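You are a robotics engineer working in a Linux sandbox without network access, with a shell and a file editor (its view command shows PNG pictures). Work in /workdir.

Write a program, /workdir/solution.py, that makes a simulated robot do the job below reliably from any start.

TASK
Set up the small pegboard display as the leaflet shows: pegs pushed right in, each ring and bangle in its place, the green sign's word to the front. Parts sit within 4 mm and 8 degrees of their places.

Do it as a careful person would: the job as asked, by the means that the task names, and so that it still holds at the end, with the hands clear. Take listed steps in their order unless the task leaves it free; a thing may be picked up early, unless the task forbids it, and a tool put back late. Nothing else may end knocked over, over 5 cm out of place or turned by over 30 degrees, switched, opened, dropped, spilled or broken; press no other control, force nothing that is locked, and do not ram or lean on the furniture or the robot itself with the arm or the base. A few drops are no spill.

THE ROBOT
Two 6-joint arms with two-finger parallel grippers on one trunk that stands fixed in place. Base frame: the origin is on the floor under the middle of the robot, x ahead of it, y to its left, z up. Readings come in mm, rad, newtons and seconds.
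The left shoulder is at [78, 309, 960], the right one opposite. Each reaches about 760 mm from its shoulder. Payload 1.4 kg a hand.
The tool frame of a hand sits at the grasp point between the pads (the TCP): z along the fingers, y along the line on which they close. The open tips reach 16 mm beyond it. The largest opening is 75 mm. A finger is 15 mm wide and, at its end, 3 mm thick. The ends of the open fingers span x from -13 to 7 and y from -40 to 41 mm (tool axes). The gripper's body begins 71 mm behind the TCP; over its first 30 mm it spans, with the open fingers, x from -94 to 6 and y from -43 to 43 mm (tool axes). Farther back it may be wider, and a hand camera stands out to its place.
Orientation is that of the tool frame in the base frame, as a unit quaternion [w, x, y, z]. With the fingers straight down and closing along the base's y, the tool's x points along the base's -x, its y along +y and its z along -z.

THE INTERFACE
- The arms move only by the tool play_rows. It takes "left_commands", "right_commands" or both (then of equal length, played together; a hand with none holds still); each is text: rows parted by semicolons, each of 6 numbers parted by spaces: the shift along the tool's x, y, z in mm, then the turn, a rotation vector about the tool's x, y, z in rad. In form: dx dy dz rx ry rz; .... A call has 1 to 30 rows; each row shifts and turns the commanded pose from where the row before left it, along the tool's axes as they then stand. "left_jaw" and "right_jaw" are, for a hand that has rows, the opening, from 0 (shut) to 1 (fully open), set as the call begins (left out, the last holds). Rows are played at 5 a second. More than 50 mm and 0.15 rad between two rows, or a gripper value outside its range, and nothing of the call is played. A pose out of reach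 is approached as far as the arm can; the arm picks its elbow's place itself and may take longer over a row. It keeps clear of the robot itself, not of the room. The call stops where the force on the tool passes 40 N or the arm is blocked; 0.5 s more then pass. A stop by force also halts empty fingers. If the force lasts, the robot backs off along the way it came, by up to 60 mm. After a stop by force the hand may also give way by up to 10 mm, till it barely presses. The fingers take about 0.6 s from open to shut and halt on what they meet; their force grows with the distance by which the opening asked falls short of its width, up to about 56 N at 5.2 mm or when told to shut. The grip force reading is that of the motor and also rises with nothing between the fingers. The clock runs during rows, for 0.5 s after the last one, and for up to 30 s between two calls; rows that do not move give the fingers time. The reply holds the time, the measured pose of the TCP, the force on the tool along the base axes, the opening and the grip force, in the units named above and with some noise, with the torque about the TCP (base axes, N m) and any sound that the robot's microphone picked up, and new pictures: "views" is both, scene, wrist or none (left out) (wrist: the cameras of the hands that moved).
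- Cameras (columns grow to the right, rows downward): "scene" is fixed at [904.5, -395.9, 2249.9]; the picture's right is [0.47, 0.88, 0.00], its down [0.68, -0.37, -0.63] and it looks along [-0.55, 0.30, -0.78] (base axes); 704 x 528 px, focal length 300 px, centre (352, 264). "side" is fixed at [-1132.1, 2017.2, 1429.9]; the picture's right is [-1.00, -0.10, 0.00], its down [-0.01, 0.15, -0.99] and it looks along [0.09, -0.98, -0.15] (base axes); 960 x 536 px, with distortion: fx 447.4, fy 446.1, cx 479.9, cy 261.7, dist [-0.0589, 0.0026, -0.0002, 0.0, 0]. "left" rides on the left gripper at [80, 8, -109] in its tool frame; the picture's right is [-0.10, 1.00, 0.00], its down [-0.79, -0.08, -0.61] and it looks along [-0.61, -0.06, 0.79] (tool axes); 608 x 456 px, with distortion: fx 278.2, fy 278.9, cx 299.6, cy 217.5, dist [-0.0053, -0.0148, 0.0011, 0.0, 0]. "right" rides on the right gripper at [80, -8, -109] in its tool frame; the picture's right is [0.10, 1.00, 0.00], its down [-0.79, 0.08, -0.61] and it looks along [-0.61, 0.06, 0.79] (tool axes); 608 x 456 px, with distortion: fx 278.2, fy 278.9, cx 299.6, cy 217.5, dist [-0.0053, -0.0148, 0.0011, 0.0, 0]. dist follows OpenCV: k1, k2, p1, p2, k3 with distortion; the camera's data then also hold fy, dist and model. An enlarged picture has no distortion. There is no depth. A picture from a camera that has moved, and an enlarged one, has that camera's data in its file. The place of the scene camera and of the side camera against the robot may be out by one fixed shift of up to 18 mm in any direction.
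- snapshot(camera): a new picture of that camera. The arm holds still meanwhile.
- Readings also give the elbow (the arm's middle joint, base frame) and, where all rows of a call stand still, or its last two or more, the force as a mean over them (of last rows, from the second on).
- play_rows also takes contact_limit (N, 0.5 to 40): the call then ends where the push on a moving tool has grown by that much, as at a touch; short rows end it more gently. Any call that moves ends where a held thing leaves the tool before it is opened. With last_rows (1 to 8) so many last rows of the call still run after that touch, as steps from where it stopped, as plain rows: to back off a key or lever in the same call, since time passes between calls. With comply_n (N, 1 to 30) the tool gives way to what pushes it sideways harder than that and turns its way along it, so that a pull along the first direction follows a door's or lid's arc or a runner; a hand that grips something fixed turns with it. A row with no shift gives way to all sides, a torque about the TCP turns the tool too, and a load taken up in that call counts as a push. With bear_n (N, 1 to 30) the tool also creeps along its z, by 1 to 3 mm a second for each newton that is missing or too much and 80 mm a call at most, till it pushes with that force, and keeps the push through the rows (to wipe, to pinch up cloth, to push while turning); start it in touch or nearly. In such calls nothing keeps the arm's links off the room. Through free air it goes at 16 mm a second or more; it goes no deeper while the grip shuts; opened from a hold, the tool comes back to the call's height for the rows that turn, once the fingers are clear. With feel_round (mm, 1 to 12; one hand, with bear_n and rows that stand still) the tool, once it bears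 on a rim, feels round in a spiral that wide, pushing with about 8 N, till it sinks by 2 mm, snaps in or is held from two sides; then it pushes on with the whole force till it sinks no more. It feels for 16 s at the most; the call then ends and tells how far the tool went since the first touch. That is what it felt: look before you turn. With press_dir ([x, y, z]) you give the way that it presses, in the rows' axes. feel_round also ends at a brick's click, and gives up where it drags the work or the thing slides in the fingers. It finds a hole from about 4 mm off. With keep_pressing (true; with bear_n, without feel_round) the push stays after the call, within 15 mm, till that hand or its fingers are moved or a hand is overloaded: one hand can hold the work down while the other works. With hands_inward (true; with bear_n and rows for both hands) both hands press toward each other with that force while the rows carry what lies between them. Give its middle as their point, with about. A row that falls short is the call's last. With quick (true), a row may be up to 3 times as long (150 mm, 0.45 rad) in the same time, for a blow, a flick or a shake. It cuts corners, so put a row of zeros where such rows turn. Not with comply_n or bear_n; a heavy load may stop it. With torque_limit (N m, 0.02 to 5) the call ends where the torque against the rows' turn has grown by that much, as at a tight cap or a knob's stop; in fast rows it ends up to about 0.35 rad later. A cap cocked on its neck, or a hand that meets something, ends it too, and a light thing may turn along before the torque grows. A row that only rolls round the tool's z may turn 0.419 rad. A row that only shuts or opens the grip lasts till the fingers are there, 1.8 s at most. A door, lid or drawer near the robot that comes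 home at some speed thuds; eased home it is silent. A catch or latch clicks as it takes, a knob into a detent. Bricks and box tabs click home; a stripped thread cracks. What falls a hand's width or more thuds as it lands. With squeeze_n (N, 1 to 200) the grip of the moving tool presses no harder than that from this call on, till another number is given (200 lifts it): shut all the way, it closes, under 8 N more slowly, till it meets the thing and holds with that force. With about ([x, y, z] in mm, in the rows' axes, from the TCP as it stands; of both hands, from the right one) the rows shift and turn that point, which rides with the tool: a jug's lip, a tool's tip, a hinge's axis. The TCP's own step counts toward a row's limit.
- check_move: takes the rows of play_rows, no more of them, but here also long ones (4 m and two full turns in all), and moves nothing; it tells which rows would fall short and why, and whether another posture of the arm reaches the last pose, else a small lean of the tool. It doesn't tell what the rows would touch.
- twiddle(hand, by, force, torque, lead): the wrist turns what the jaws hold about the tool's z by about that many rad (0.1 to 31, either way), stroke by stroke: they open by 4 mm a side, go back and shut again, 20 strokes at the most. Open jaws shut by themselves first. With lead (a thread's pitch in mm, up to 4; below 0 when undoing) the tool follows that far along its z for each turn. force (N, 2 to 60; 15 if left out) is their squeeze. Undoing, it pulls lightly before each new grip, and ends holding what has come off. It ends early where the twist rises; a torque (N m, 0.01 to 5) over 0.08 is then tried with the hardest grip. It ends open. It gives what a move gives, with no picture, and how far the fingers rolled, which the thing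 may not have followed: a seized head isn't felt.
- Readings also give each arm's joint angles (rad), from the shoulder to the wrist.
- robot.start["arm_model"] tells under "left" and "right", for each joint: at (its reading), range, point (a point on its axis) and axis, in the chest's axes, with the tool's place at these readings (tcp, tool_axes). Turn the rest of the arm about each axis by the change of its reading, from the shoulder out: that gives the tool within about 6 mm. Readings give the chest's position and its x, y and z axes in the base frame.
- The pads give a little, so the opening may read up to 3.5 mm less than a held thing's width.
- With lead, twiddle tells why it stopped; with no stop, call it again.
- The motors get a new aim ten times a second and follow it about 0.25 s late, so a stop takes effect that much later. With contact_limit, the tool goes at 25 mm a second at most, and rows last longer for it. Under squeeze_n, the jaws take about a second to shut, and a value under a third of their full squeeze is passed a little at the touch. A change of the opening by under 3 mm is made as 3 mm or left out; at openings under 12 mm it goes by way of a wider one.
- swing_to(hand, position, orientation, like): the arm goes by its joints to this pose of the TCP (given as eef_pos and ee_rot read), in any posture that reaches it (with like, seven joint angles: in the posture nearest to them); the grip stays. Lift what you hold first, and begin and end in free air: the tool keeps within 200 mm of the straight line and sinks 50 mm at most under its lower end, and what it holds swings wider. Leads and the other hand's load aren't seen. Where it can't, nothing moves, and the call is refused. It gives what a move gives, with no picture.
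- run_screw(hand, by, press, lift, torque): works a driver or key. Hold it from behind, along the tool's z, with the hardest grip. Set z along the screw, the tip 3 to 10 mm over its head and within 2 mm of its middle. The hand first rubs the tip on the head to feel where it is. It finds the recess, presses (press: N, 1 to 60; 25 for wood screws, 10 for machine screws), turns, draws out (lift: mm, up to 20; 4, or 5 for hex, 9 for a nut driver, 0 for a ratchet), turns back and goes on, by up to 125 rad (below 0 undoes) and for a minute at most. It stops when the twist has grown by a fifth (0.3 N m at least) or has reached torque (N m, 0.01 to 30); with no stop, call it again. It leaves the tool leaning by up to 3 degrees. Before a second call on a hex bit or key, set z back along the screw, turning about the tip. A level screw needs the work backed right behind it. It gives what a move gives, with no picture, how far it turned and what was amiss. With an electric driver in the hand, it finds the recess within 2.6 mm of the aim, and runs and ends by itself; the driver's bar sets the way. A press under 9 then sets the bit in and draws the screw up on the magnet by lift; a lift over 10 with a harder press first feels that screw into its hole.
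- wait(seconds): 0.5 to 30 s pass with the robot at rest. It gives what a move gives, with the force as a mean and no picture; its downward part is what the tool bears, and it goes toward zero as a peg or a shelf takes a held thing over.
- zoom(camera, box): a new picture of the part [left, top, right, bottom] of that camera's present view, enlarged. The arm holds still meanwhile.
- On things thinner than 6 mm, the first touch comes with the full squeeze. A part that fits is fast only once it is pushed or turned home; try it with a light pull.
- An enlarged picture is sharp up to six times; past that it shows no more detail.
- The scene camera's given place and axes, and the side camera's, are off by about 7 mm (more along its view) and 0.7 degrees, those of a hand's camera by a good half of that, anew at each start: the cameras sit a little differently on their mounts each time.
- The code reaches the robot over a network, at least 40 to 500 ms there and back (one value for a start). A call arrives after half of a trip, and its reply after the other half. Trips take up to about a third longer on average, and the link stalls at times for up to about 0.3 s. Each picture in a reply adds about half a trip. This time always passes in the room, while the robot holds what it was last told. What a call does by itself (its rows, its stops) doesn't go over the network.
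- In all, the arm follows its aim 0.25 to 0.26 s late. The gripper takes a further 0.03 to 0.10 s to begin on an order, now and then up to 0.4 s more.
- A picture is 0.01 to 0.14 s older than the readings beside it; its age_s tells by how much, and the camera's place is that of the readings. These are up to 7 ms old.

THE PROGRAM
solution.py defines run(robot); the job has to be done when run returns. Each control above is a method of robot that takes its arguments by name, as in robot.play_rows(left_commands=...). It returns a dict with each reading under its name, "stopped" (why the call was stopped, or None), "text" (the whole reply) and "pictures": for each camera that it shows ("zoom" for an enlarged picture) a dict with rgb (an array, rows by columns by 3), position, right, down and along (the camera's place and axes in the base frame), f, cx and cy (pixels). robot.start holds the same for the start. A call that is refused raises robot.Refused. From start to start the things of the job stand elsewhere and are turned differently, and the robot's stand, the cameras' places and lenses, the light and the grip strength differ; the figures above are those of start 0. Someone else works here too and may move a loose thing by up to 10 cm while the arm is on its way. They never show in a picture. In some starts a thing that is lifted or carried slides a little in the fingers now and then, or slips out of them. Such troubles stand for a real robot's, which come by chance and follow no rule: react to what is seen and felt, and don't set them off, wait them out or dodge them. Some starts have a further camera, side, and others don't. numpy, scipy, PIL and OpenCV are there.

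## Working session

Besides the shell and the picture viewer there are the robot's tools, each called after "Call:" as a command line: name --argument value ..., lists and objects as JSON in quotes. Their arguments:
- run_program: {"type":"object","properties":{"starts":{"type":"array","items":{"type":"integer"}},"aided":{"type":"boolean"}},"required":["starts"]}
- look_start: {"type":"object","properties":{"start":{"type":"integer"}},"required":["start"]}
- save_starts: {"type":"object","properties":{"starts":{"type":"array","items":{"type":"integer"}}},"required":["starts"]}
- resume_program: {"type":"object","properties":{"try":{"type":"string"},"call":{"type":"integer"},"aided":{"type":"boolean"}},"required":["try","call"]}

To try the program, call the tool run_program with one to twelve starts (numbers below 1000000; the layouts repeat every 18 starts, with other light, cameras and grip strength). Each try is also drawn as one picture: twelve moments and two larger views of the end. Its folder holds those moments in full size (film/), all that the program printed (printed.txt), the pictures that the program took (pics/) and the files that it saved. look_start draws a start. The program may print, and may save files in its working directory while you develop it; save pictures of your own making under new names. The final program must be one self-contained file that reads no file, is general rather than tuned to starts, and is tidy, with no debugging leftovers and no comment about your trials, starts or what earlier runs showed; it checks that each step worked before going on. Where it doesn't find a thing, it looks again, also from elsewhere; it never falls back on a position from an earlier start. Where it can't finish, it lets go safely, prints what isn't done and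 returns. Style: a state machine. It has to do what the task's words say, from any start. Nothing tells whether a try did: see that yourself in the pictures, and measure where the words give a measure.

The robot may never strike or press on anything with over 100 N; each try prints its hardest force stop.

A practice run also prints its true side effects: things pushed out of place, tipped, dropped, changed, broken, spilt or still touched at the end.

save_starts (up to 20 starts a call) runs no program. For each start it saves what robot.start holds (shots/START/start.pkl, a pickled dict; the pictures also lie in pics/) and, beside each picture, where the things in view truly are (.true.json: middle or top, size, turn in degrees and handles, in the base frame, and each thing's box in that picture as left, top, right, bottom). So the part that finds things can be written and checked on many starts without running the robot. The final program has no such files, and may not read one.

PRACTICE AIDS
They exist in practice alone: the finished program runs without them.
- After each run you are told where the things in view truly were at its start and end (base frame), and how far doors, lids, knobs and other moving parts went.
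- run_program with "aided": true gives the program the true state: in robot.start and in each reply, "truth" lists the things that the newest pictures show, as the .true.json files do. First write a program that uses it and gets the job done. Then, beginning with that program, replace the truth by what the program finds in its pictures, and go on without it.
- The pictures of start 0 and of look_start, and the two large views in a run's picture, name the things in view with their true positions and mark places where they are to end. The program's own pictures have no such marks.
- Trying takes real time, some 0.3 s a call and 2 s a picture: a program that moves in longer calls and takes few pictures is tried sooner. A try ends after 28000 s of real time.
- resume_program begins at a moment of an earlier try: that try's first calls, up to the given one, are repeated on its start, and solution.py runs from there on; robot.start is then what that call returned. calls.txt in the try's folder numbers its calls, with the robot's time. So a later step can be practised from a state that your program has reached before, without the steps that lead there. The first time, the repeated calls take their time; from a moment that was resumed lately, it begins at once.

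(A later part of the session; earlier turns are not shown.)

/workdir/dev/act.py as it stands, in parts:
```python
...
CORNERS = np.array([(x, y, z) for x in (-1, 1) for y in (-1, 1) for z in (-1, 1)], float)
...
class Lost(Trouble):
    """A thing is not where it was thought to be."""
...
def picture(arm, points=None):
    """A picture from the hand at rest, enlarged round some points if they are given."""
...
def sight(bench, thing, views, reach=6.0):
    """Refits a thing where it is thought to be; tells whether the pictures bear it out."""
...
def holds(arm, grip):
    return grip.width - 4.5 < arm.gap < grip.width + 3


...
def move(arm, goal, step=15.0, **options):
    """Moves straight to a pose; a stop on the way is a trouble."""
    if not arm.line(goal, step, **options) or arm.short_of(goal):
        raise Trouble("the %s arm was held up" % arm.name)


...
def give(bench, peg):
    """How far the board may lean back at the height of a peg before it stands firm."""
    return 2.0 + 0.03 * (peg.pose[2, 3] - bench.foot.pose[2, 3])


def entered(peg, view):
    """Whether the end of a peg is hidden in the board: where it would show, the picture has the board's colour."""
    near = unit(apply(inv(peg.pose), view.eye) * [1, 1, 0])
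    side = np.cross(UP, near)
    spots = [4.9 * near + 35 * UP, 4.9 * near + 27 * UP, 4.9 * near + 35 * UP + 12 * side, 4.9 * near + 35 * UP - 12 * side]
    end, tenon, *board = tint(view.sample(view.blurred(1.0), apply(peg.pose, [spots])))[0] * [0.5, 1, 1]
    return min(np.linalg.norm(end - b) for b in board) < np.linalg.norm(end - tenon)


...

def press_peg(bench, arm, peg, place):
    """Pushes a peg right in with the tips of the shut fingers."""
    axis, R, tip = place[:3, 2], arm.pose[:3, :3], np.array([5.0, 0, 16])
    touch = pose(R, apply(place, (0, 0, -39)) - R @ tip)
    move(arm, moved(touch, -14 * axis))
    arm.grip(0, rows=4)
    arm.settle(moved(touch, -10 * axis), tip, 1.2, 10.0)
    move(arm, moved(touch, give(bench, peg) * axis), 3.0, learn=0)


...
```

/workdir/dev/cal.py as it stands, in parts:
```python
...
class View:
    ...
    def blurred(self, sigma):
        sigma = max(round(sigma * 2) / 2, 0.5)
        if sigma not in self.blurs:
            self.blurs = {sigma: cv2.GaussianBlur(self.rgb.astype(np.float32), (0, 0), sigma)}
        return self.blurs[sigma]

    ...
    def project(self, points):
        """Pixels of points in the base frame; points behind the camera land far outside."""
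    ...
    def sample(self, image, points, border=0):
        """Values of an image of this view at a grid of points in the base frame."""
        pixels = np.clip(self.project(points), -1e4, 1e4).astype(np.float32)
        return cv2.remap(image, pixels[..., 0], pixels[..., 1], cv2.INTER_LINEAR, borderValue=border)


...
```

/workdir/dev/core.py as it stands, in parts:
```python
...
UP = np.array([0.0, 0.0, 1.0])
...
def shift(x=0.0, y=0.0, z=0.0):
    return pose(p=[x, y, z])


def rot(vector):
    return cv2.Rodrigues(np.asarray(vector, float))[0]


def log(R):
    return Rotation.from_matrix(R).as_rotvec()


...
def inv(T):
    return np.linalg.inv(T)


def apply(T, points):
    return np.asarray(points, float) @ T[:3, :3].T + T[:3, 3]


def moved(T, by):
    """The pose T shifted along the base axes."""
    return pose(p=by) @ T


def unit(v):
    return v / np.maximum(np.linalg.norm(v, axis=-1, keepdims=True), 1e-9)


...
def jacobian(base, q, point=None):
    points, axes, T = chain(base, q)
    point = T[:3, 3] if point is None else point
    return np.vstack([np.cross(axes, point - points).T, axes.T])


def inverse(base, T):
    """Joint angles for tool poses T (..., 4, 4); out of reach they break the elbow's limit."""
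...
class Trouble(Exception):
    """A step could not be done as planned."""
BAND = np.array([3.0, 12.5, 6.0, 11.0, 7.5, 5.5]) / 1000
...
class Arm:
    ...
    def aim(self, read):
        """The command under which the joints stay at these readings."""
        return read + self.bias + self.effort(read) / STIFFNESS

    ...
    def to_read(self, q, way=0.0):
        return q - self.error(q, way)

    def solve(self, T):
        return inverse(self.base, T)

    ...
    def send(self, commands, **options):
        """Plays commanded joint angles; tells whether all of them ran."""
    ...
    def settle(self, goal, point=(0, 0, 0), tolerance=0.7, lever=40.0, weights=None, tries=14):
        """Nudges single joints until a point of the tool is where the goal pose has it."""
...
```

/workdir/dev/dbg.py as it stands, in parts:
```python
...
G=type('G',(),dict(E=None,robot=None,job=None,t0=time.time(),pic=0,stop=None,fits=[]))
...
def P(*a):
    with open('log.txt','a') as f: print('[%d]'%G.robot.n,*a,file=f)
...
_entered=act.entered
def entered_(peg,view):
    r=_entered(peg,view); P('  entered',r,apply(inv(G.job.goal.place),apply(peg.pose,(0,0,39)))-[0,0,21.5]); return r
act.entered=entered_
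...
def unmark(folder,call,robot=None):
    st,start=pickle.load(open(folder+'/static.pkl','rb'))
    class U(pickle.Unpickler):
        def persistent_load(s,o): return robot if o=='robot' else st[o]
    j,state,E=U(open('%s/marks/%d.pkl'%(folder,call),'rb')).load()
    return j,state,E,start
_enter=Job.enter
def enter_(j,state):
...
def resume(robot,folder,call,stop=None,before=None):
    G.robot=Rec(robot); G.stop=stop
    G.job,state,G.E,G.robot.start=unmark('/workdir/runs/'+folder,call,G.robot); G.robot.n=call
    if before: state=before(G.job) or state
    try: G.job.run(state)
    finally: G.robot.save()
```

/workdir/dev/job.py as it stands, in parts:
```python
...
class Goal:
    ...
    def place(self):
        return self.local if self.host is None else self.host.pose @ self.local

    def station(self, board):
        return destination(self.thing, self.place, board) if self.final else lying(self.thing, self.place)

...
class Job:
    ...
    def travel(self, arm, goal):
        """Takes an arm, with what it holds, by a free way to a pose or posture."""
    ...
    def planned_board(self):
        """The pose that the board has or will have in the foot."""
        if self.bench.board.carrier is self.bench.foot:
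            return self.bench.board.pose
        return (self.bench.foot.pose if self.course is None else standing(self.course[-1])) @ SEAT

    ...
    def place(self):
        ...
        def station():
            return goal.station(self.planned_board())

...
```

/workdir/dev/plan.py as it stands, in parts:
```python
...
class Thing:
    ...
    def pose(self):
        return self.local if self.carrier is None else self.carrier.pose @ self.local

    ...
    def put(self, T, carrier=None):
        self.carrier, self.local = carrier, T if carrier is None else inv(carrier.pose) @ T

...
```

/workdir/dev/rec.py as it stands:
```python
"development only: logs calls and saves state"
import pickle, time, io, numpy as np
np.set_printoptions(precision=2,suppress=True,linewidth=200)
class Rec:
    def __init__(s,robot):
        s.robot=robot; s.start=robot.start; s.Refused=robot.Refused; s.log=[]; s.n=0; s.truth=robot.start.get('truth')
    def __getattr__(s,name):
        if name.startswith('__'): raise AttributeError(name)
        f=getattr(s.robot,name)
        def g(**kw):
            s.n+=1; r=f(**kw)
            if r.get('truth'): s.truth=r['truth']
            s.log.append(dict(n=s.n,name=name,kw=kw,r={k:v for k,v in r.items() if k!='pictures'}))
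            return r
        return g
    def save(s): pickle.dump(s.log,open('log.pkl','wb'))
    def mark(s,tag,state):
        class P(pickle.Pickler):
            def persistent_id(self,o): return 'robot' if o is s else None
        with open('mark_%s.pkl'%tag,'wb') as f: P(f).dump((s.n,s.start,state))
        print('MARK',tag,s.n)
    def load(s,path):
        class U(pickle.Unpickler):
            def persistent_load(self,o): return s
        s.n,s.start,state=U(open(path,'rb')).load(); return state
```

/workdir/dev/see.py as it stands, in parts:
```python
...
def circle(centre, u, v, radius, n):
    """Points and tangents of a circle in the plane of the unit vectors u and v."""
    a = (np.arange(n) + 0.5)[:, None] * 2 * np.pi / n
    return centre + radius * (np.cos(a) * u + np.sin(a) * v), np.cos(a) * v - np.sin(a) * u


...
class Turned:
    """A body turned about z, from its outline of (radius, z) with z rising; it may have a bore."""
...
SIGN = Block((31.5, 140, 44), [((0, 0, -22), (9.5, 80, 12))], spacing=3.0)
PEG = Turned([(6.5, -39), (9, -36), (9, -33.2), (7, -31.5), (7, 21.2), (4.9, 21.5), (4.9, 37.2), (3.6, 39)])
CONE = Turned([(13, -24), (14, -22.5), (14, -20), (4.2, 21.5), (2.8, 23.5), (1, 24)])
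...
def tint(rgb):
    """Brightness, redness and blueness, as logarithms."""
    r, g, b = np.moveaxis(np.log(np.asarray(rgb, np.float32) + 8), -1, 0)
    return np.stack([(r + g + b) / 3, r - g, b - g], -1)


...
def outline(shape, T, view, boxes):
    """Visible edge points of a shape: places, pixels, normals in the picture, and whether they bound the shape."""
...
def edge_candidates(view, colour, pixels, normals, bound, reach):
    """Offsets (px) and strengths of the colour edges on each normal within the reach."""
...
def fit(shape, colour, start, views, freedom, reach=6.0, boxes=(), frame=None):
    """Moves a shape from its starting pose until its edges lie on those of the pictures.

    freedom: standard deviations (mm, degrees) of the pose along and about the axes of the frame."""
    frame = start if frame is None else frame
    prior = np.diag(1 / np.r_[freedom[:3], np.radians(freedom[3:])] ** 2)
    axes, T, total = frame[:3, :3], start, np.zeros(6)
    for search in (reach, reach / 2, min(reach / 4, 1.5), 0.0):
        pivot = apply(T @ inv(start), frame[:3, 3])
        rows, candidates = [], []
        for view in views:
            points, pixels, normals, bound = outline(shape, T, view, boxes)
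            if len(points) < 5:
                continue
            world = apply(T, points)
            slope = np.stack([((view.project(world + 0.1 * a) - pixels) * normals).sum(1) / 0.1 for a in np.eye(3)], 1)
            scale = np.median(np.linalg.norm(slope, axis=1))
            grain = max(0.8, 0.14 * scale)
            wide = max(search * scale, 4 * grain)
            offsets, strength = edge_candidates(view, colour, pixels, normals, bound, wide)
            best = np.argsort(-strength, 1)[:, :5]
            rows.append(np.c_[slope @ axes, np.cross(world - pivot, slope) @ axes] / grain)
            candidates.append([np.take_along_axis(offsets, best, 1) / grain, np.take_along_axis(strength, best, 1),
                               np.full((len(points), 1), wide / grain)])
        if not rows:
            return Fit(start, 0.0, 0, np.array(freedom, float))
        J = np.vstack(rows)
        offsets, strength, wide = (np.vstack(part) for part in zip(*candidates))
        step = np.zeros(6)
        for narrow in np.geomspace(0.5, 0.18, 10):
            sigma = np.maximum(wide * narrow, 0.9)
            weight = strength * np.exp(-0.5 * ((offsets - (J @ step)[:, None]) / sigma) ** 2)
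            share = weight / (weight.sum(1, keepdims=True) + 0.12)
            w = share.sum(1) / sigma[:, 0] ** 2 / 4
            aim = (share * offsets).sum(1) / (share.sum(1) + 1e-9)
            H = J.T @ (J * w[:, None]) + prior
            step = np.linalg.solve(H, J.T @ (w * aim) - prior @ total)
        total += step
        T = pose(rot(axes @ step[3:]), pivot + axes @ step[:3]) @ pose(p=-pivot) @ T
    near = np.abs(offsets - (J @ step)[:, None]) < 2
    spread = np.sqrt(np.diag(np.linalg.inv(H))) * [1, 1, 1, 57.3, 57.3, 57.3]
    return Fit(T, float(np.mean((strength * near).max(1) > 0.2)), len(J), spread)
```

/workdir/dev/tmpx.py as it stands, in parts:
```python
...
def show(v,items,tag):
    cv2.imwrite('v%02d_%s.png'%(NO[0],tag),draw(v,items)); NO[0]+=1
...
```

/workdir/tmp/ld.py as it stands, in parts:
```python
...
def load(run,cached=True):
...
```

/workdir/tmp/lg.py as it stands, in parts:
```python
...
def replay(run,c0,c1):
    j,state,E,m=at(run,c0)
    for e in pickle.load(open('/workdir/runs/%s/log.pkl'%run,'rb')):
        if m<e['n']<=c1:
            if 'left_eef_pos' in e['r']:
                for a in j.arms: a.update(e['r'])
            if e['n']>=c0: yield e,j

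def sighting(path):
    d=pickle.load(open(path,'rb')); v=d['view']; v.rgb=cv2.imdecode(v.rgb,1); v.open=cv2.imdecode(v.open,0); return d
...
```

View /workdir/tmp/m.png

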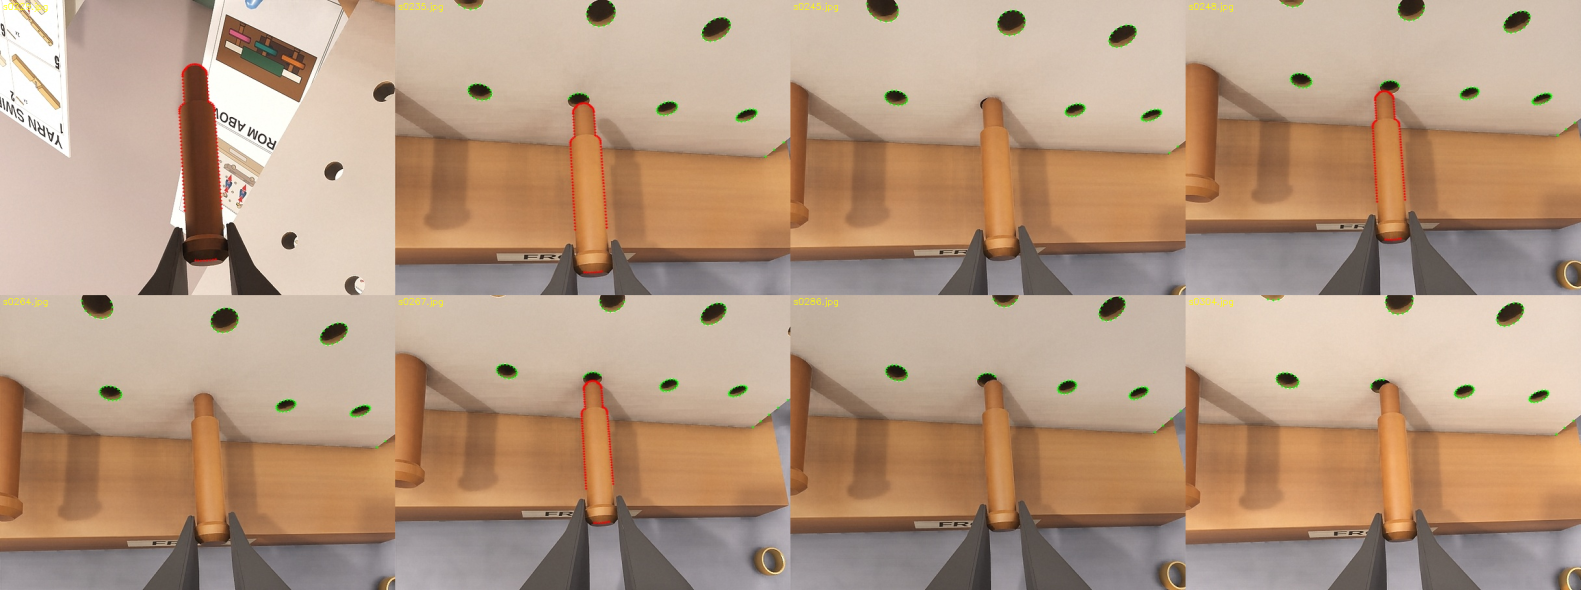

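```bash
cd /workdir/dev; python - <<'E'
s=open('see.py').read()
s=s.replace('''    freedom: standard deviations (mm, degrees) of the pose along and about the axes of the frame."""''',
'''    freedom: standard deviations (mm, degrees) of the pose along and about the axes of the frame.
    A seventh unknown lets the whole outline swell or shrink, as bright parts of a picture spill over dark ones."""''')
s=s.replace("prior = np.diag(1 / np.r_[freedom[:3], np.radians(freedom[3:])] ** 2)","prior = np.diag(1 / np.r_[freedom[:3], np.radians(freedom[3:]), 1.0] ** 2)")
s=s.replace("rows.append(np.c_[slope @ axes, np.cross(world - pivot, slope) @ axes] / grain)","rows.append(np.c_[slope @ axes, np.cross(world - pivot, slope) @ axes, bound] / grain)")
s=s.replace("        step = np.zeros(6)\n","        step = np.zeros(7)\n")
s=s.replace("prior @ total)\n        total += step\n","prior @ np.r_[total, 0])\n        total += step[:6]\n")
s=s.replace("T = pose(rot(axes @ step[3:]), pivot","T = pose(rot(axes @ step[3:6]), pivot")
s=s.replace("    spread = np.sqrt(np.diag(np.linalg.inv(H))) * [1, 1, 1, 57.3, 57.3, 57.3]\n","    spread = np.sqrt(np.diag(np.linalg.inv(H)))[:6] * [1, 1, 1, 57.3, 57.3, 57.3]\n")
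open('see.py','w').write(s)
s=open('act.py').read()
old=s[s.index('def entered('):s.index('def press_peg(')]
new='''def entered(peg, view, depth):
    """Whether a peg is hidden in the board to some depth: where that part would show, the picture has the board."""
    near = unit(apply(inv(peg.pose), view.eye) * [1, 1, 0])
    spot, side = 4.9 * near + (38.8 - depth) * UP, 12 * np.cross(UP, near)
    spots = apply(peg.pose, [[spot, 5.5 * near + 17 * UP, spot + side, spot - side]])
    end, body, *board = tint(view.sample(view.blurred(0.5), spots))[0] * [0.3, 1, 1]
    return min(np.linalg.norm(end - b) for b in board) < np.linalg.norm(end - body)


def seat_peg(bench, arm, peg, place):
    """Finds the hole with the peg's tip, as the camera tells, and pushes the peg in. place() gives its present place."""
    def at(depth):
        return place() @ shift(z=depth - 17.5) @ inv(peg.local)

    def look():
        view = picture(arm, apply(peg.pose, CORNERS * [60, 60, 32] + [0, 0, 26]))
        if not holds(arm, peg.grip):
            raise Lost(peg)
        sight(bench, bench.board, [view], 9.0)
        return view, apply(inv(place()) @ peg.pose, (0, 0, 39)) - 21.5 * UP

    for _ in range(6):
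        axis = place()[:3, 2]
        for _ in range(4):
            arm.settle(at(-3), apply(peg.local, (0, 0, 39)), 0.45, 30.0, np.eye(3) - 0.7 * np.outer(axis, axis), 8)
            if np.hypot(*look()[1][:2]) < 0.65:
                break
        move(arm, at(8), 3.0, learn=0)
        view, tip = look()
        ray = apply(peg.pose, (0, 0, 39)) - view.eye
        distance = np.linalg.norm(ray)
        if entered(peg, view, 2.3):
            move(arm, at(17.5 + give(bench, peg) / 2), 4.0, learn=0)
            if entered(peg, look()[0], 8.0):
                return
        else:
            # The tip rests on the board's face, which tells how far from the camera it is.
            distance -= np.clip(tip[2] / (unit(ray) @ axis), -4, 4)
        move(arm, at(-10), 5.0)
        view = look()[0]
        if not sight(bench, peg, [view]):
            raise Lost(peg)
        ray = apply(peg.pose, (0, 0, 39)) - view.eye
        peg.put(moved(peg.pose, distance * unit(ray) - ray), arm)
    raise Trouble("a peg does not find its hole")


'''
s=s.replace(old,new)
open('act.py','w').write(s)
s=open('dbg.py').read()
s=s.replace("def entered_(peg,view):\n    r=_entered(peg,view); P('  entered',r,","def entered_(peg,view,d):\n    r=_entered(peg,view,d); P('  entered',d,r,")
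open('dbg.py','w').write(s)
E
cd ../tmp; cat > rf.py <<'E'
"refit saved sightings: rf.py run glob"
from lg import *
for p in sorted(glob.glob('/workdir/runs/%s/sights/%s.pkl'%tuple(sys.argv[1:3])),key=lambda p:int(os.path.basename(p).split('_')[0])):
    d=sighting(p); a=list(d['args']); a[3]=[d['view']]; f=fit(*a); t=d['truth']
    e=lambda T: apply(d['E'],T[:3,3])-t['centre'] if t else ''
    print(os.path.basename(p),'start',e(a[2]),'old',e(d['pose']),'new',e(f.pose),'%.2f'%f.support,f.spread)
E
python rf.py 041_start11 '2[0-3]*'
```

```text
201_peg.pkl start [-0.43  1.21  0.98] old [-0.06  1.41  0.63] new [-0.15  1.38  0.9 ] 0.96 [0.09 0.05 0.43 0.5  0.43 0.1 ]
209_peg.pkl start [0.38 0.07 1.54] old [0.88 0.97 0.67] new [0.83 0.87 2.43] 0.89 [0.14 0.14 0.88 1.5  0.96 0.18]
212_peg.pkl start [ 2.64 -0.58 -0.98] old [ 2.76 -0.28 -0.98] new [ 2.66 -0.43 -0.86] 0.65 [0.13 0.15 0.92 1.5  1.3  0.2 ]
216_peg.pkl start [ 2.08 -0.3  -0.82] old [-0.29 -0.46 -1.16] new [-0.39 -0.4  -1.16] 0.70 [0.06 1.24 0.64 0.8  0.12 1.5 ]
229_peg.pkl start [ 0.34 -0.4  -1.21] old [ 3.22 -1.48 -1.93] new [ 3.68 -1.67 -1.85] 0.94 [0.82 0.13 1.12 1.   0.83 1.12]
232_board.pkl start [ 0.25 -0.94  0.59] old [ 0.27 -1.01  0.06] new [ 0.27 -1.01  0.06] 1.00 [0.3  0.2  0.25 0.12 0.2  0.13]
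232_peg.pkl start [ 2.28 -0.81 -2.07] old [ 2.51 -0.79 -2.5 ] new [ 2.66 -0.84 -2.82] 0.55 [0.9  0.18 1.19 1.01 0.88 1.12]
235_board.pkl start [ 0.27 -1.01  0.06] old [ 0.58 -0.49  0.34] new [ 0.58 -0.49  0.34] 1.00 [0.27 0.19 0.24 0.11 0.2  0.12]
235_peg.pkl start [ 3.4  -0.47 -2.57] old [ 3.46 -0.54 -2.74] new [ 3.68 -0.61 -3.18] 0.61 [0.9  0.18 1.17 1.02 0.89 1.11]
```

```bash
cd /workdir/tmp; cat > ov.py <<'E'
"overlay enlarged: ov.py out scale files"
from lg import *
def over(d,T=None,shape=None,k=4,pad=14):
    v=d['view']; shape=shape or d['args'][0]; T=d['pose'] if T is None else T
    p,px,n,b=outline(shape,T,v,d['args'][6] if len(d['args'])>6 else ())
    lo=np.maximum(px.min(0)-pad,0).astype(int); hi=np.minimum(px.max(0)+pad,v.size).astype(int)
    im=cv2.resize(v.rgb[lo[1]:hi[1],lo[0]:hi[0],::-1],None,fx=k,fy=k,interpolation=cv2.INTER_CUBIC)
    im=(255*(im/255.)**0.7).astype(np.uint8)
    for u in (px-lo+.5)*k-.5: cv2.circle(im,(int(u[0]*8),int(u[1]*8)),10,(0,255,0),-1,cv2.LINE_AA,3)
    return im
def row(ims,out):
    h=max(i.shape[0] for i in ims); cv2.imwrite(out,np.hstack([np.pad(i,((0,h-i.shape[0]),(0,4),(0,0))) for i in ims]))
if __name__=='__main__':
    row([over(sighting(p),k=float(sys.argv[2])) for p in sys.argv[3:]],sys.argv[1])
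E
S=../runs/041_start11/sights; python ov.py m.png 3 $S/201_peg.pkl $S/229_peg.pkl $S/235_peg.pkl $S/216_peg.pkl
```

```text
(no output)
```

View /workdir/tmp/m.png

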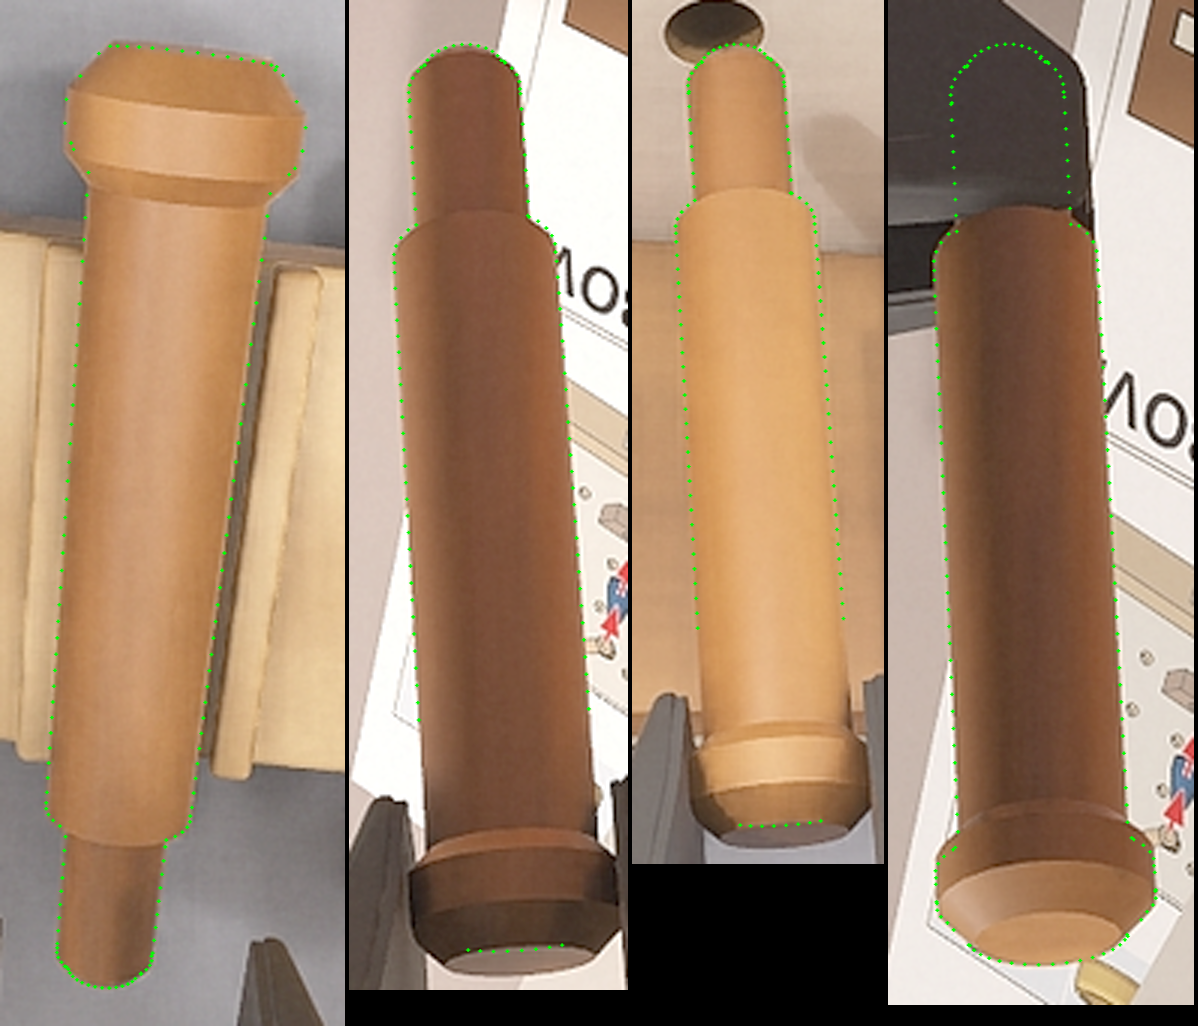

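```bash
cd /workdir/tmp; export OMP_NUM_THREADS=1 OPENBLAS_NUM_THREADS=1; cat > t1.py <<'E'
from ov import *
S='../runs/041_start11/sights/'
D=[sighting(S+n+'_peg.pkl') for n in ('198','201','216','229','235','209')]
def peg(x): return Turned([(x[0],-39),(x[1],x[2]),(x[1],x[3]),(7,x[4]),(7,x[5]),(4.9,x[5]+.3),(4.9,x[6]),(x[7],39)],0,(0,1,2))
def resid(sh,T,v):
    p,px,n,b=outline(sh,T,v,()); w=apply(T,p)
    sc=np.linalg.norm(np.stack([((v.project(w+0.1*a)-px)*n).sum(1)/0.1 for a in np.eye(3)],1),axis=1)
    o,s=edge_candidates(v,'peg',px,n,b,4.0); s=s*np.exp(-.5*(o/2.5)**2); k=s.argmax(1); r=o[np.arange(len(k)),k]/sc; g=s.max(1)>0.08
    ax=(n*unit(v.project(w+T[:3,2])-px)).sum(1)
    return p[g],r[g],ax[g],b[g]
x=np.array([6.3,9,-35.6,-32.2,-30.6,21.2,37.2,3.6])
sh=peg(x); ims=[]
for d in D:
    a=list(d['args']); a[0]=sh; a[3]=[d['view']]
    if d is D[4]: a[2]=d['view'].tool@loc
    f=fit(*a); loc=inv(d['view'].tool)@f.pose
    p,r,ax,b=resid(sh,f.pose,d['view'])
    out=[]
    for z in sh.z:
        m=np.abs(p[:,2]-z)<1e-6
        out.append('%5.1f: ax%5.2f rad%5.2f'%(z,np.mean((r*np.sign(ax))[m&(np.abs(ax)>.8)]) if (m&(np.abs(ax)>.8)).any() else np.nan,np.mean(r[m&(np.abs(ax)<.6)&b]) if (m&(np.abs(ax)<.6)&b).any() else np.nan))
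    print(apply(d['E'],f.pose[:3,3])-d['truth']['centre'],'%.2f'%f.support,f.spread[:3],'|'.join(out).replace('  nan','    -'))
    ims.append(over(d,f.pose,sh,3)); 
row([i[:300] if k in(0,1,5) else i[-300:] for k,i in enumerate(ims)],'m.png')
E
python t1.py
```

```text
[-0.56  1.17  1.31] 0.89 [0.08 0.06 0.52] -39.0: ax-0.16 rad    -|-35.6: ax-0.53 rad-0.13|-32.2: ax 0.07 rad    -|-30.6: ax    - rad    -| 21.2: ax 0.21 rad-0.05| 21.5: ax    - rad    -| 37.2: ax 0.24 rad 0.02| 39.0: ax-0.06 rad 0.09
[-0.5   1.3   1.53] 0.91 [0.07 0.04 0.41] -39.0: ax-0.04 rad    -|-35.6: ax-0.45 rad-0.14|-32.2: ax 0.10 rad    -|-30.6: ax    - rad    -| 21.2: ax 0.11 rad-0.09| 21.5: ax    - rad    -| 37.2: ax 0.12 rad-0.01| 39.0: ax-0.18 rad-0.04
[ 0.13 -0.62 -1.06] 0.73 [0.06 1.03 0.53] -39.0: ax 0.00 rad 0.10|-35.6: ax-0.08 rad 0.07|-32.2: ax 0.51 rad 0.10|-30.6: ax    - rad    -| 21.2: ax    - rad 0.06| 21.5: ax    - rad    -| 37.2: ax    - rad    -| 39.0: ax    - rad    -
[-0.43  0.9  -1.37] 0.88 [0.58 0.12 0.92] -39.0: ax-0.02 rad    -|-35.6: ax-0.41 rad    -|-32.2: ax 0.16 rad    -|-30.6: ax    - rad    -| 21.2: ax 0.18 rad-0.09| 21.5: ax    - rad    -| 37.2: ax 0.05 rad-0.05| 39.0: ax-0.24 rad-0.02
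[ 0.1  -0.46  1.45] 0.57 [0.69 0.17 1.16] -39.0: ax-0.08 rad    -|-35.6: ax-0.44 rad    -|-32.2: ax 0.14 rad    -|-30.6: ax    - rad    -| 21.2: ax 0.39 rad-0.18| 21.5: ax    - rad    -| 37.2: ax 0.17 rad-0.00| 39.0: ax-0.17 rad 0.00
[0.26 0.77 2.6 ] 0.80 [0.1  0.13 0.88] -39.0: ax 0.04 rad    -|-35.6: ax-0.49 rad-0.17|-32.2: ax 0.02 rad    -|-30.6: ax    - rad    -| 21.2: ax    - rad    -| 21.5: ax    - rad    -| 37.2: ax    - rad    -| 39.0: ax-0.24 rad    -
```

View /workdir/tmp/m.png

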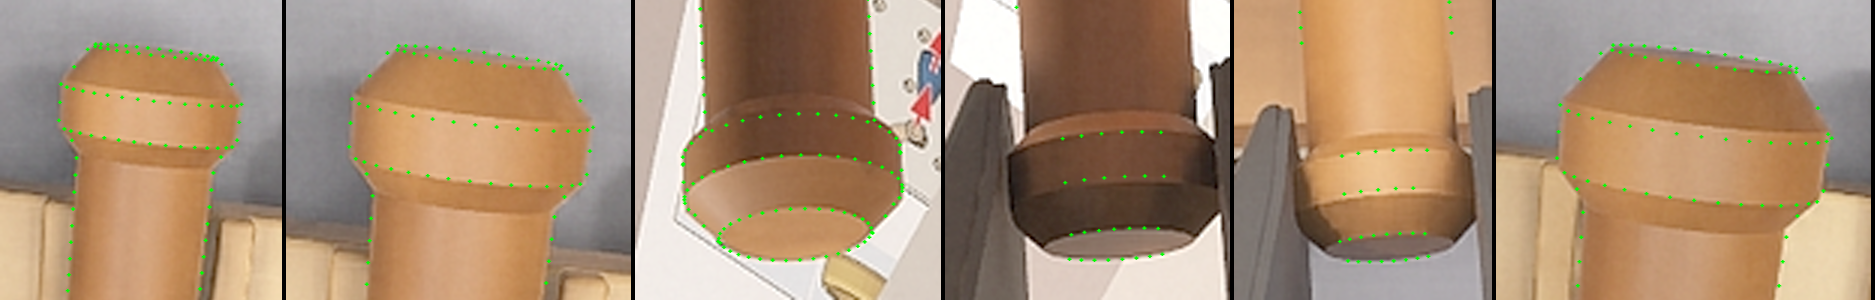

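```bash
cd /workdir; python - <<'E'
s=open('dev/see.py').read()
old=s[s.index('PEG = Turned('):s.index('CONE = ')]
s=s.replace(old,'PEG = Turned([(6.3, -39), (9, -36), (9, -32), (7, -30.2), (7, 21.3), (4.9, 21.5), (4.9, 37.4), (3.6, 38.8)], 0, (0, 1, 2))\n')
s=s.replace("np.radians(freedom[3:]), 1.0] ** 2)","np.radians(freedom[3:]), 0.4] ** 2)")
open('dev/see.py','w').write(s)
s=open('dev/dbg.py').read()
s=s.replace("    j,state,E=U(open('%s/marks/%d.pkl'%(folder,call),'rb')).load()\n","    j,state,E=U(open('%s/marks/%d.pkl'%(folder,call),'rb')).load()\n    for t in j.bench.things: t.shape=KINDS[t.kind][0]\n")
open('dev/dbg.py','w').write(s)
E
cat > tmp/show.sh <<'E'
#!/bin/bash
# condensed log: show.sh RUN [from call]
awk -v c=${2:-0} -F'[][]' '$2>=c' /workdir/runs/$1/log.txt | grep -v "CARRY\|CHOOSE\|  grip\|  by " | sed 's/  */ /g; s/ sight//' | cut -c1-150
E
chmod +x tmp/show.sh
```

```text
(no output)
```

Call:
resume_program --try "040_start11" --call 193 --aided true

```text
start 11: the program ran to its end; ended at 592 s after 201 calls; force stops 0; side effects: show peg is still touched; picture: runs/042_start11/film.png
truly, at the start (base frame, mm): display foot middle [450.0, 3.0, 757.0], turned -82.0 degrees; small pegboard middle [411.0, 299.0, 865.0], turned -1.0 degrees; display peg middle [274.0, 115.0, 759.0], turned -80.0 degrees; display peg middle [281.0, 77.0, 759.0], turned -80.0 degrees; display peg middle [287.0, 42.0, 759.0], turned -80.0 degrees; display peg middle [293.0, 6.0, 759.0], turned -80.0 degrees; display peg middle [299.0, -29.0, 759.0], turned -80.0 degrees; display peg middle [305.0, -65.0, 759.0], turned -80.0 degrees; ring shelf middle [329.0, 209.0, 748.0], turned 176.0 degrees; ring cone middle [557.0, -225.0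, 764.0], turned -105.0 degrees; wide band ring middle [506.0, -228.0, 744.0], turned -66.0 degrees; ring cone middle [440.0, -259.0, 764.0], turned -94.0 degrees; wide band ring middle [421.0, -189.0, 744.0], turned -80.0 degrees; resin bangle middle [321.0, -277.0, 748.0], turned -101.0 degrees; resin bangle middle [210.0, -152.0, 748.0], turned -103.0 degrees; resin bangle middle [209.0, -289.0, 748.0], turned -86.0 degrees
truly, at the end (base frame, mm): display foot middle [481.0, -17.0, 757.0], turned -75.0 degrees; small pegboard middle [489.0, -16.0, 864.0], turned -75.0 degrees; display peg middle [274.0, 115.0, 759.0], turned -80.0 degrees; display peg middle [281.0, 77.0, 759.0], turned -80.0 degrees; display peg middle [287.0, 42.0, 759.0], turned -80.0 degrees; display peg middle [434.0, -27.0, 809.0], turned 83.0 degrees; display peg middle [436.0, 64.0, 810.0], turned 113.0 degrees; display peg middle [305.0, -65.0, 759.0], turned -80.0 degrees; ring shelf middle [329.0, 209.0, 748.0], turned 176.0 degrees; ring cone middle [557.0, -225.0, 764.0], turned -105.0 degrees; wide band ring middle [506.0, -228.0, 744.0], turned -66.0 degrees; ring cone middle [440.0, -259.0, 764.0], turned -94.0 degrees; wide band ring middle [421.0, -189.0, 744.0], turned -80.0 degrees; resin bangle middle [321.0, -277.0, 748.0], turned -101.0 degrees; resin bangle middle [210.0, -152.0, 748.0], turned -103.0 degrees; resin bangle middle [209.0, -289.0, 748.0], turned -86.0 degrees
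place: a peg does not find its hole
```

```bash
cd /workdir; tmp/show.sh 042_start11 | grep -v "\] board\|settle 0"
```

```text
[193] PICK peg 0s
[198] peg sup 0.98 n 194 d [-0.7 0.8 1.2] [ 0.1 -0.7 0. ] err [-0.5 1. 1.2]
[201] peg sup 0.97 n 195 d [-0. 0.4 -0.1] [ 0. -0.2 0. ] err [-0.5 1.4 1.1]
[212] peg held sup 0.95 n 132 d [0.1 0.8 0.2] [-0.1 0. 0.1] err [0.1 0.7 1.3]
[212] HAND_OVER peg 24s
[215] peg held sup 0.85 n 133 d [0. 0. 0.2] [0. 0.1 0. ] err [ 1.6 -0.9 -0. ]
[219] peg held sup 0.78 n 214 d [ 0.2 -2.2 0.6] [-0. 0. 0.8] err [-0.2 0. -1. ]
[231] peg held sup 0.91 n 139 d [ 0.8 0.9 -0.8] [ 0. -0.2 0. ] err [-1.2 -0.2 -1.1]
[231] PLACE peg 56s
[235] peg held sup 0.56 n 139 d [ 0.1 -0. -0.1] [ 0. -0.1 -0. ] err [-0.9 -1.7 0.7]
[238] peg held sup 0.60 n 139 d [ 0.1 0. -0.1] [ 0.1 -0.1 -0.1] err [-1.5 -1.9 0.3]
[260] settle 2.20 in 8
[272] entered 2.3 False [-0.21 -4.99 -0.58]
[275] peg held sup 0.64 n 137 d [ 0.3 -0. -0.4] [ 0. 0.3 -0. ] err [-1. -1.6 0.9]
[302] settle 1.70 in 8
[317] entered 2.3 False [ 0.88 -0.19 1.53]
[320] peg held sup 0.56 n 141 d [-0.3 -0.1 2.3] [-0. 0.4 0. ] err [ 1.3 -1.4 -2. ]
[333] entered 2.3 False [ 0.5 -3.05 -1.01]
[336] peg held sup 0.70 n 138 d [ 0.2 -0. 0.1] [ 0. 0.3 -0. ] err [-0.8 -2.1 1.6]
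[349] entered 2.3 False [ 0.5 -5.25 0.31]
[352] peg held sup 0.56 n 140 d [ 0.1 0. -1.2] [ 0. 0.6 -0. ] err [-1. -1.3 0.1]
[360] settle 1.73 in 8
[369] entered 2.3 False [ 0.72 -3.81 0.12]
[372] peg held sup 0.63 n 140 d [ 0.1 0.1 -1. ] [-0. 0.1 0. ] err [-0.4 -1.7 0.1]
[380] settle 1.18 in 8
[391] entered 2.3 False [-1.32 -2.88 0.03]
[394] peg held sup 0.57 n 140 d [ 0.2 -0. -0.8] [-0. 0.1 -0. ] err [-0.6 -2.1 0.3]
[394] TROUBLE a peg does not find its hole ['place', 'seat_peg']
```

```bash
cd /workdir/tmp; cat > t2.py <<'E'
from lg import *
np.set_printoptions(precision=1,suppress=True,linewidth=200)
prev=None; cmd=None
j0=at('042_start11',231)[0]; a0=j0.arms[0]; T=a0.command.copy()
for e,j in replay('042_start11',232,350):
    a=j.arms[0]; th=j.step.thing
    rows=e['kw'].get('left_commands','')
    for row in rows.split(';') if rows else []:
        r=np.array(row.split(),float); T=T@pose(rot(r[3:]),r[:3])
    if e['n']==232: P0=j.step.place; loc=th.local
    c=inverse(a.stand,T)
    if rows and e['n']>258 and (e['n']<275 or 308<e['n']): print(e['n'],len(rows.split(';')),'moved',(a.read-prev)*1e3,'lag',(c-a.read)*1e3,'tip',apply(inv(P0),apply(a.pose@loc,(0,0,39)))-[0,0,21.5])
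    prev=a.read
J=jacobian(a.base,a.q,apply(a.pose@loc,(0,0,39)))[:3]; print((P0[:3,:3].T@J))
E
python t2.py; grep -n "^\[2[67]\|^\[3[0-3]" ../runs/042_start11/log.txt | grep board | cut -c1-120
```

```text
259 1 moved [ 2.2  0.3 -0.9 14.1  1.2  1.7] lag [ 2.   2.  -3.7 -1.4  3.  -0.5] tip [ 1.3  1.  -3.4]
260 1 moved [ -0.4  -0.2  -0.5 -16.9  -1.5   0. ] lag [ 0.6  2.5 -4.1 -8.5 -2.   1.2] tip [-1.1 -1.6 -2.8]
261 3 moved [ 0.   0.1 -0.2 -0.4  0.3 -0.1] lag [ 0.1  2.1 -4.5 -3.8 -3.7  1.3] tip [-1.1 -1.7 -2.8]
263 1 moved [ 0.6  0.3  0.3 -1.9 -0.4  1.8] lag [-0.4  2.   4.4 -2.3 -3.   6.4] tip [-1.2 -1.7 -2.5]
264 1 moved [ 0.1  0.1  0.1  0.   0.  -0. ] lag [ 0.1  2.1  7.  -4.2 -3.4  9.6] tip [-1.1 -1.7 -2.5]
265 1 moved [ 1.2  0.1  0.1  0.1  5.  -1.6] lag [-1.   2.2 -4.8 14.8 -1.5 -6.4] tip [-0.  -1.7 -2.4]
266 1 moved [ 0.2 -0.7 -0.5  9.1 -3.2 -0.1] lag [ 0.   2.9 -4.2  5.6 -8.   0.7] tip [-0.1 -0.2 -2.4]
267 1 moved [-0.5  0.5  0.  -0.2  0.1 -5.1] lag [ 0.7  1.8 -4.7 -4.3  1.4 -3.5] tip [ 0.3  0.1 -2.6]
268 3 moved [-0.4 -0.   0.3 -4.9  0.   1.7] lag [ 0.6  2.3 -5.   0.4 -3.8 -0.7] tip [-0.2 -0.7 -2.6]
270 8 moved [ 13.9   5.4  -0.7 -27.2  13.8  36.6] lag [ 16.9  12.7  -2.6 -15.2   3.9  11.6] tip [ 0.6 -4.7  2.7]
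271 3 moved [-2.1 -1.6  2.  -2.9  0.  -0.2] lag [ 2.2  3.8 -6.7 -1.6 -3.7  1.2] tip [ 0.1 -5.3  1.9]
273 6 moved [-21.4  -6.5   1.3  39.4  -5.2 -41.8] lag [ -4.3 -17.5  -5.5  21.7 -13.3 -13.3] tip [ 2.2 -1.9 -6.8]
274 3 moved [ 0.6  2.5 -0.9  2.5 -0.3 -3.4] lag [-1.2 -0.3 -3.8  0.6 -3.5 -0. ] tip [ 3.4 -1.1 -6.8]
309 1 moved [-0.2 -0.  -0.   4.8 -0.1  2.1] lag [ 0.5  2.3 -4.4 -0.2 -2.2  6.6] tip [ 0.7  0.8 -2.3]
310 1 moved [-0.1 -0.1 -0.1 -0.  -0.   0. ] lag [ 0.4  2.4 -4.3 -3.5 -2.2  8.2] tip [ 0.6  0.8 -2.3]
311 1 moved [  0.    0.2   0.1 -11.1  -0.1   8.3] lag [ 0.3  2.1 -4.5  6.3 -2.1  1.9] tip [-0.8 -1.5 -1.9]
312 1 moved [ 0.   0.1 -0.   1.9  0.5 -5.5] lag [ 0.3  2.1 -4.4 14.7 -2.7 -9.6] tip [-0.3 -0.9 -2. ]
313 3 moved [-0.4 -0.1 -0.   0.  -0.  -0. ] lag [ 0.7  2.4 -4.4  6.7 -2.2 -2.5] tip [-0.4 -1.  -2.2]
315 8 moved [17.1  0.2 -1.9 -2.7 12.3 25.1] lag [ 15.4  -9.4  -5.6 -16.3  14.9  15.5] tip [ 0.6 -0.3  4. ]
316 3 moved [-1.3 -0.1  1.6 -0.2 -2.1 -0.2] lag [ 1.6  2.4 -6.1  6.9 -0.1 -2.4] tip [0.6 0.1 3.5]
318 7 moved [-24.9  -8.3   7.3  33.8   0.1 -35.4] lag [ -5.3 -18.6   1.   16.6  -0.4 -13.8] tip [ 3.5  2.1 -7.2]
319 3 moved [ 0.5  1.4  2.8  6.5 -0.3 -4.3] lag [-1.5  0.8 -7.3 -0.3 -2.  -1.1] tip [ 5.6  4.7 -7.6]
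321 1 moved [11.8  0.  -8.9 -4.1 14.1 13.3] lag [  2.8   2.2 -21.2  10.3   2.5   0.3] tip [ 5.2  1.5 -3.9]
322 1 moved [ -1.3  -0.  -12.3   1.9  -4.1  -5.1] lag [  0.5   2.3 -11.5   4.2  -6.6  -0.3] tip [ 1.4 -1.9 -3.3]
323 1 moved [ 1.4  1.   0.2 -0.2  0.5  3.3] lag [ 4.7  1.2 -6.9  6.3  6.3  2.3] tip [ 1.9 -1.5 -2.8]
324 1 moved [-0.4 -0.4 -0.3  0.1  0.1 -6.9] lag [ 0.3  2.6 -6.4  6.  -2.1 -6. ] tip [ 1.9 -1.3 -2.9]
325 1 moved [-1.3 -0.6  0.4  0.  -0.1 -0. ] lag [ 1.1  2.9 -7.1  6.1  5.5  2.9] tip [ 1.7 -1.6 -3.5]
326 1 moved [ 4.8 -0.3 -0.5  1.6  6.   1.8] lag [ 3.6  2.6 -6.3  4.6  3.9 11.3] tip [ 2.7 -0.9 -2. ]
327 1 moved [-0.5 -0.   0.   0.2 -0.7 12.3] lag [  0.6   2.3  -6.7  -3.9 -10.6   3.2] tip [ 2.3 -2.  -2.2]
328 1 moved [ -0.4   0.    0.2   1.5  -2.1 -10.9] lag [ 0.5  2.2 -6.9  4.7 -9.5 -3.3] tip [ 2.3 -0.7 -2.3]
329 3 moved [-1.3 -0.   0.1 -0.3  0.1  2. ] lag [ 1.3  2.3 -6.8  6.5 -2.3 -2.6] tip [ 2.3 -1.3 -2.8]
331 8 moved [ 13.9   9.3   5.5 -39.9   2.5  39. ] lag [ 16.6  17.9   0.3 -23.3  -0.8  11.9] tip [ 3.  -3.4  3.4]
332 3 moved [-1.3 -1.4  0.4  0.3  0.  -0.1] lag [ 1.3  3.6 -7.2  5.8 -2.3 -0.5] tip [ 2.5 -3.8  2.8]
334 6 moved [-20.6  -2.6   5.8  36.5  -6.9 -48.3] lag [ -5.2 -19.3  -0.1   9.2 -10.5  -3.6] tip [ 6.9  2.5 -5.8]
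335 3 moved [ 0.4  0.8  0.7 -3.5  0.1  1.8] lag [-1.5  1.4 -7.4  5.7 -2.4 -1.2] tip [ 7.1  2.2 -5.7]
337 1 moved [  2.1  -0.8  -8.3   3.9 -12.8   2.4] lag [ -3.2   3.  -16.2  -1.7  -6.9   7.1] tip [ 2.4  1.3 -3.9]
338 1 moved [-0.2  0.8 -3.8 -1.9  1.5  3.1] lag [ -0.8   1.4 -17.6   4.1   4.6   5. ] tip [ 1.7 -0.6 -3.8]
339 1 moved [ 0.6  0.1 -1.7 -4.9  0.3 -0. ] lag [-1.7  2.1 -6.8 -8.8 -2.2  0.6] tip [ 0.8 -1.8 -3.4]
340 1 moved [-0.4  0.2  0.2 -1.7 -1.2 -4.6] lag [-0.7  2.1 -8.8  3.9 -0.8 -2.9] tip [ 0.7 -1.5 -3.4]
341 1 moved [-2.   0.4  0.   4.8 -0.4  6.5] lag [ 0.9  1.9 -8.6 10.5 -1.5  4.4] tip [ 1.2 -1.3 -3.6]
342 1 moved [-0.1 -0.1 -0.3 -3.3 -0.2  0.1] lag [-0.9  2.4 -8.3 -6.  -1.7  0.4] tip [ 0.7 -2.  -3.5]
343 1 moved [ 0.4 -0.5 -0.1  7.   0.2  0.2] lag [-1.5  2.7 -8.5  6.3 -2.1  0.3] tip [ 1.2 -1.  -3.7]
344 1 moved [ 0.8 -0.5 -1.4 -0.2  0.4 -0.1] lag [-1.9  2.7 -7.1 -8.6 -2.3  0.7] tip [ 0.6 -1.6 -3.5]
345 3 moved [ 1.   0.3  0.4 -1.4 -0.4  0.5] lag [-2.1  2.  -9.   2.  -1.6  0. ] tip [ 0.7 -1.6 -3.4]
347 8 moved [ 18.9   0.6   8.1 -43.3  20.4  39.6] lag [ 15.2 -13.8   0.8 -11.6   9.4   9.8] tip [ 1.1 -5.3  3.4]
348 3 moved [-1.8  0.5 -0.  -0.2  0.  -1.3] lag [ 0.7  1.7 -8.6  0.8 -1.9  1.9] tip [ 1.4 -5.7  2.7]
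350 7 moved [-23.6  -9.3   4.6  42.6  -3.3 -45.3] lag [ -4.4 -20.5   3.2  13.6  -6.9  -8.8] tip [ 3.8 -1.6 -7.4]
[[  -5.5  453.2  274.   109.1  194.8  -25.3]
 [ 316.3  152.2  340.4  153.9 -119.4  -92.4]
 [ 411.1  -27.6  -74.   -33.7  -87.9   -0.5]]
27:[262]   sight board   sup 1.00 n 91 d [-0.1 -0.2  0.1] [-0.  0.  0.] err [ 0.1 -1.1  0.4]
29:[269]   sight board   sup 1.00 n 90 d [ 0.1  0.3 -0. ] [ 0. -0. -0.] err [ 0.2 -0.8  0.4]
30:[272]   sight board   sup 1.00 n 94 d [ 2.9  0.4 -0.1] [-0.2  0.7  0.2] err [ 0.1 -0.4 -0.7]
32:[275]   sight board   sup 1.00 n 83 d [-1.8 -1.1 -0.2] [ 0.2 -0.5 -0.2] err [-0.7 -1.5 -1. ]
39:[304]   sight board   sup 1.00 n 87 d [ 1.   0.9 -0.2] [-0.   0.1  0.1] err [ 0.4 -0.4 -0.8]
41:[314]   sight board   sup 1.00 n 89 d [-0.6 -0.7  0. ] [-0.  0. -0.] err [-0.2 -1.1 -0.8]
42:[317]   sight board   sup 1.00 n 92 d [1.6 1.2 0.2] [-0.   0.5  0.1] err [ 0.4  0.1 -0.6]
44:[320]   sight board   sup 1.00 n 78 d [-2.5 -1.9 -0.1] [ 0.2 -0.8 -0.2] err [-0.  -1.8 -0.7]
47:[330]   sight board   sup 1.00 n 88 d [ 0.3  0.3 -0. ] [-0.1  0.1  0.1] err [ 0.3 -1.5 -0.7]
48:[333]   sight board   sup 1.00 n 90 d [ 2.8  1.2 -0.1] [-0.2  0.7  0.1] err [ 1.  -1.2 -0.8]
50:[336]   sight board   sup 1.00 n 77 d [-2.6 -1.5  0. ] [ 0.1 -0.7 -0.2] err [-0.5 -1.8 -0.7]
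```

```bash
cd /workdir; ls runs/042_start11/marks; cat > solution.py <<'E'
import sys; sys.path.insert(0,'/workdir/dev')
from dbg import *
def before(j):
    np.set_printoptions(precision=1,suppress=True,linewidth=200)
    th=j.step.thing; arm=th.holder; j.goal=j.step
    st=j.goal.station(j.planned_board()); place=st.poses[j.like]
    def at(d): return place@shift(z=d-17.5)@inv(th.local)
    j.travel(arm,at(-22))
    rng=np.random.default_rng(0)
    pats={'alt 2.4>0.8 x10':np.linspace(2.4,.8,10)*(-1)**np.arange(10),
          'alt 2.4>0.8 x18':np.linspace(2.4,.8,18)*(-1)**np.arange(18),
          'dbl 1.6>0.6 x16':np.repeat(np.linspace(1.6,.6,8)*(-1)**np.arange(8),2),
          'alt 4>1 x14':np.linspace(4,1,14)*(-1)**np.arange(14)}
    for name,p in pats.items():
        L=[]
        for k in range(7):
            T=at(-22)@shift(*rng.uniform(-3,3,3))
            c=arm.aim(arm.to_read(arm.solve(T)))
            c0=inverse(arm.stand,arm.command); t0=arm.reply['clock']
            rows=[c0+(c-c0)*min(1,(i+1)/3)+a*BAND for i,a in enumerate(p)]+[c]
            arm.send(np.array(rows)); L.append(c-arm.read)
        L=np.array(L); J=jacobian(arm.base,arm.q,apply(arm.pose@th.local,(0,0,39)))[:3]
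        P(name,'t',arm.reply['clock']-t0,'mean',L.mean(0)*1e3,'sd',L.std(0)*1e3,'tip sd',np.round(((L-L.mean(0))@J.T).std(0),2).tolist())
    G.stop=lambda j,s:True
def run(robot):
    resume(robot,'042_start11',231,None,before)
E
```

```text
193.pkl
210.pkl
212.pkl
229.pkl
231.pkl
394.pkl
```

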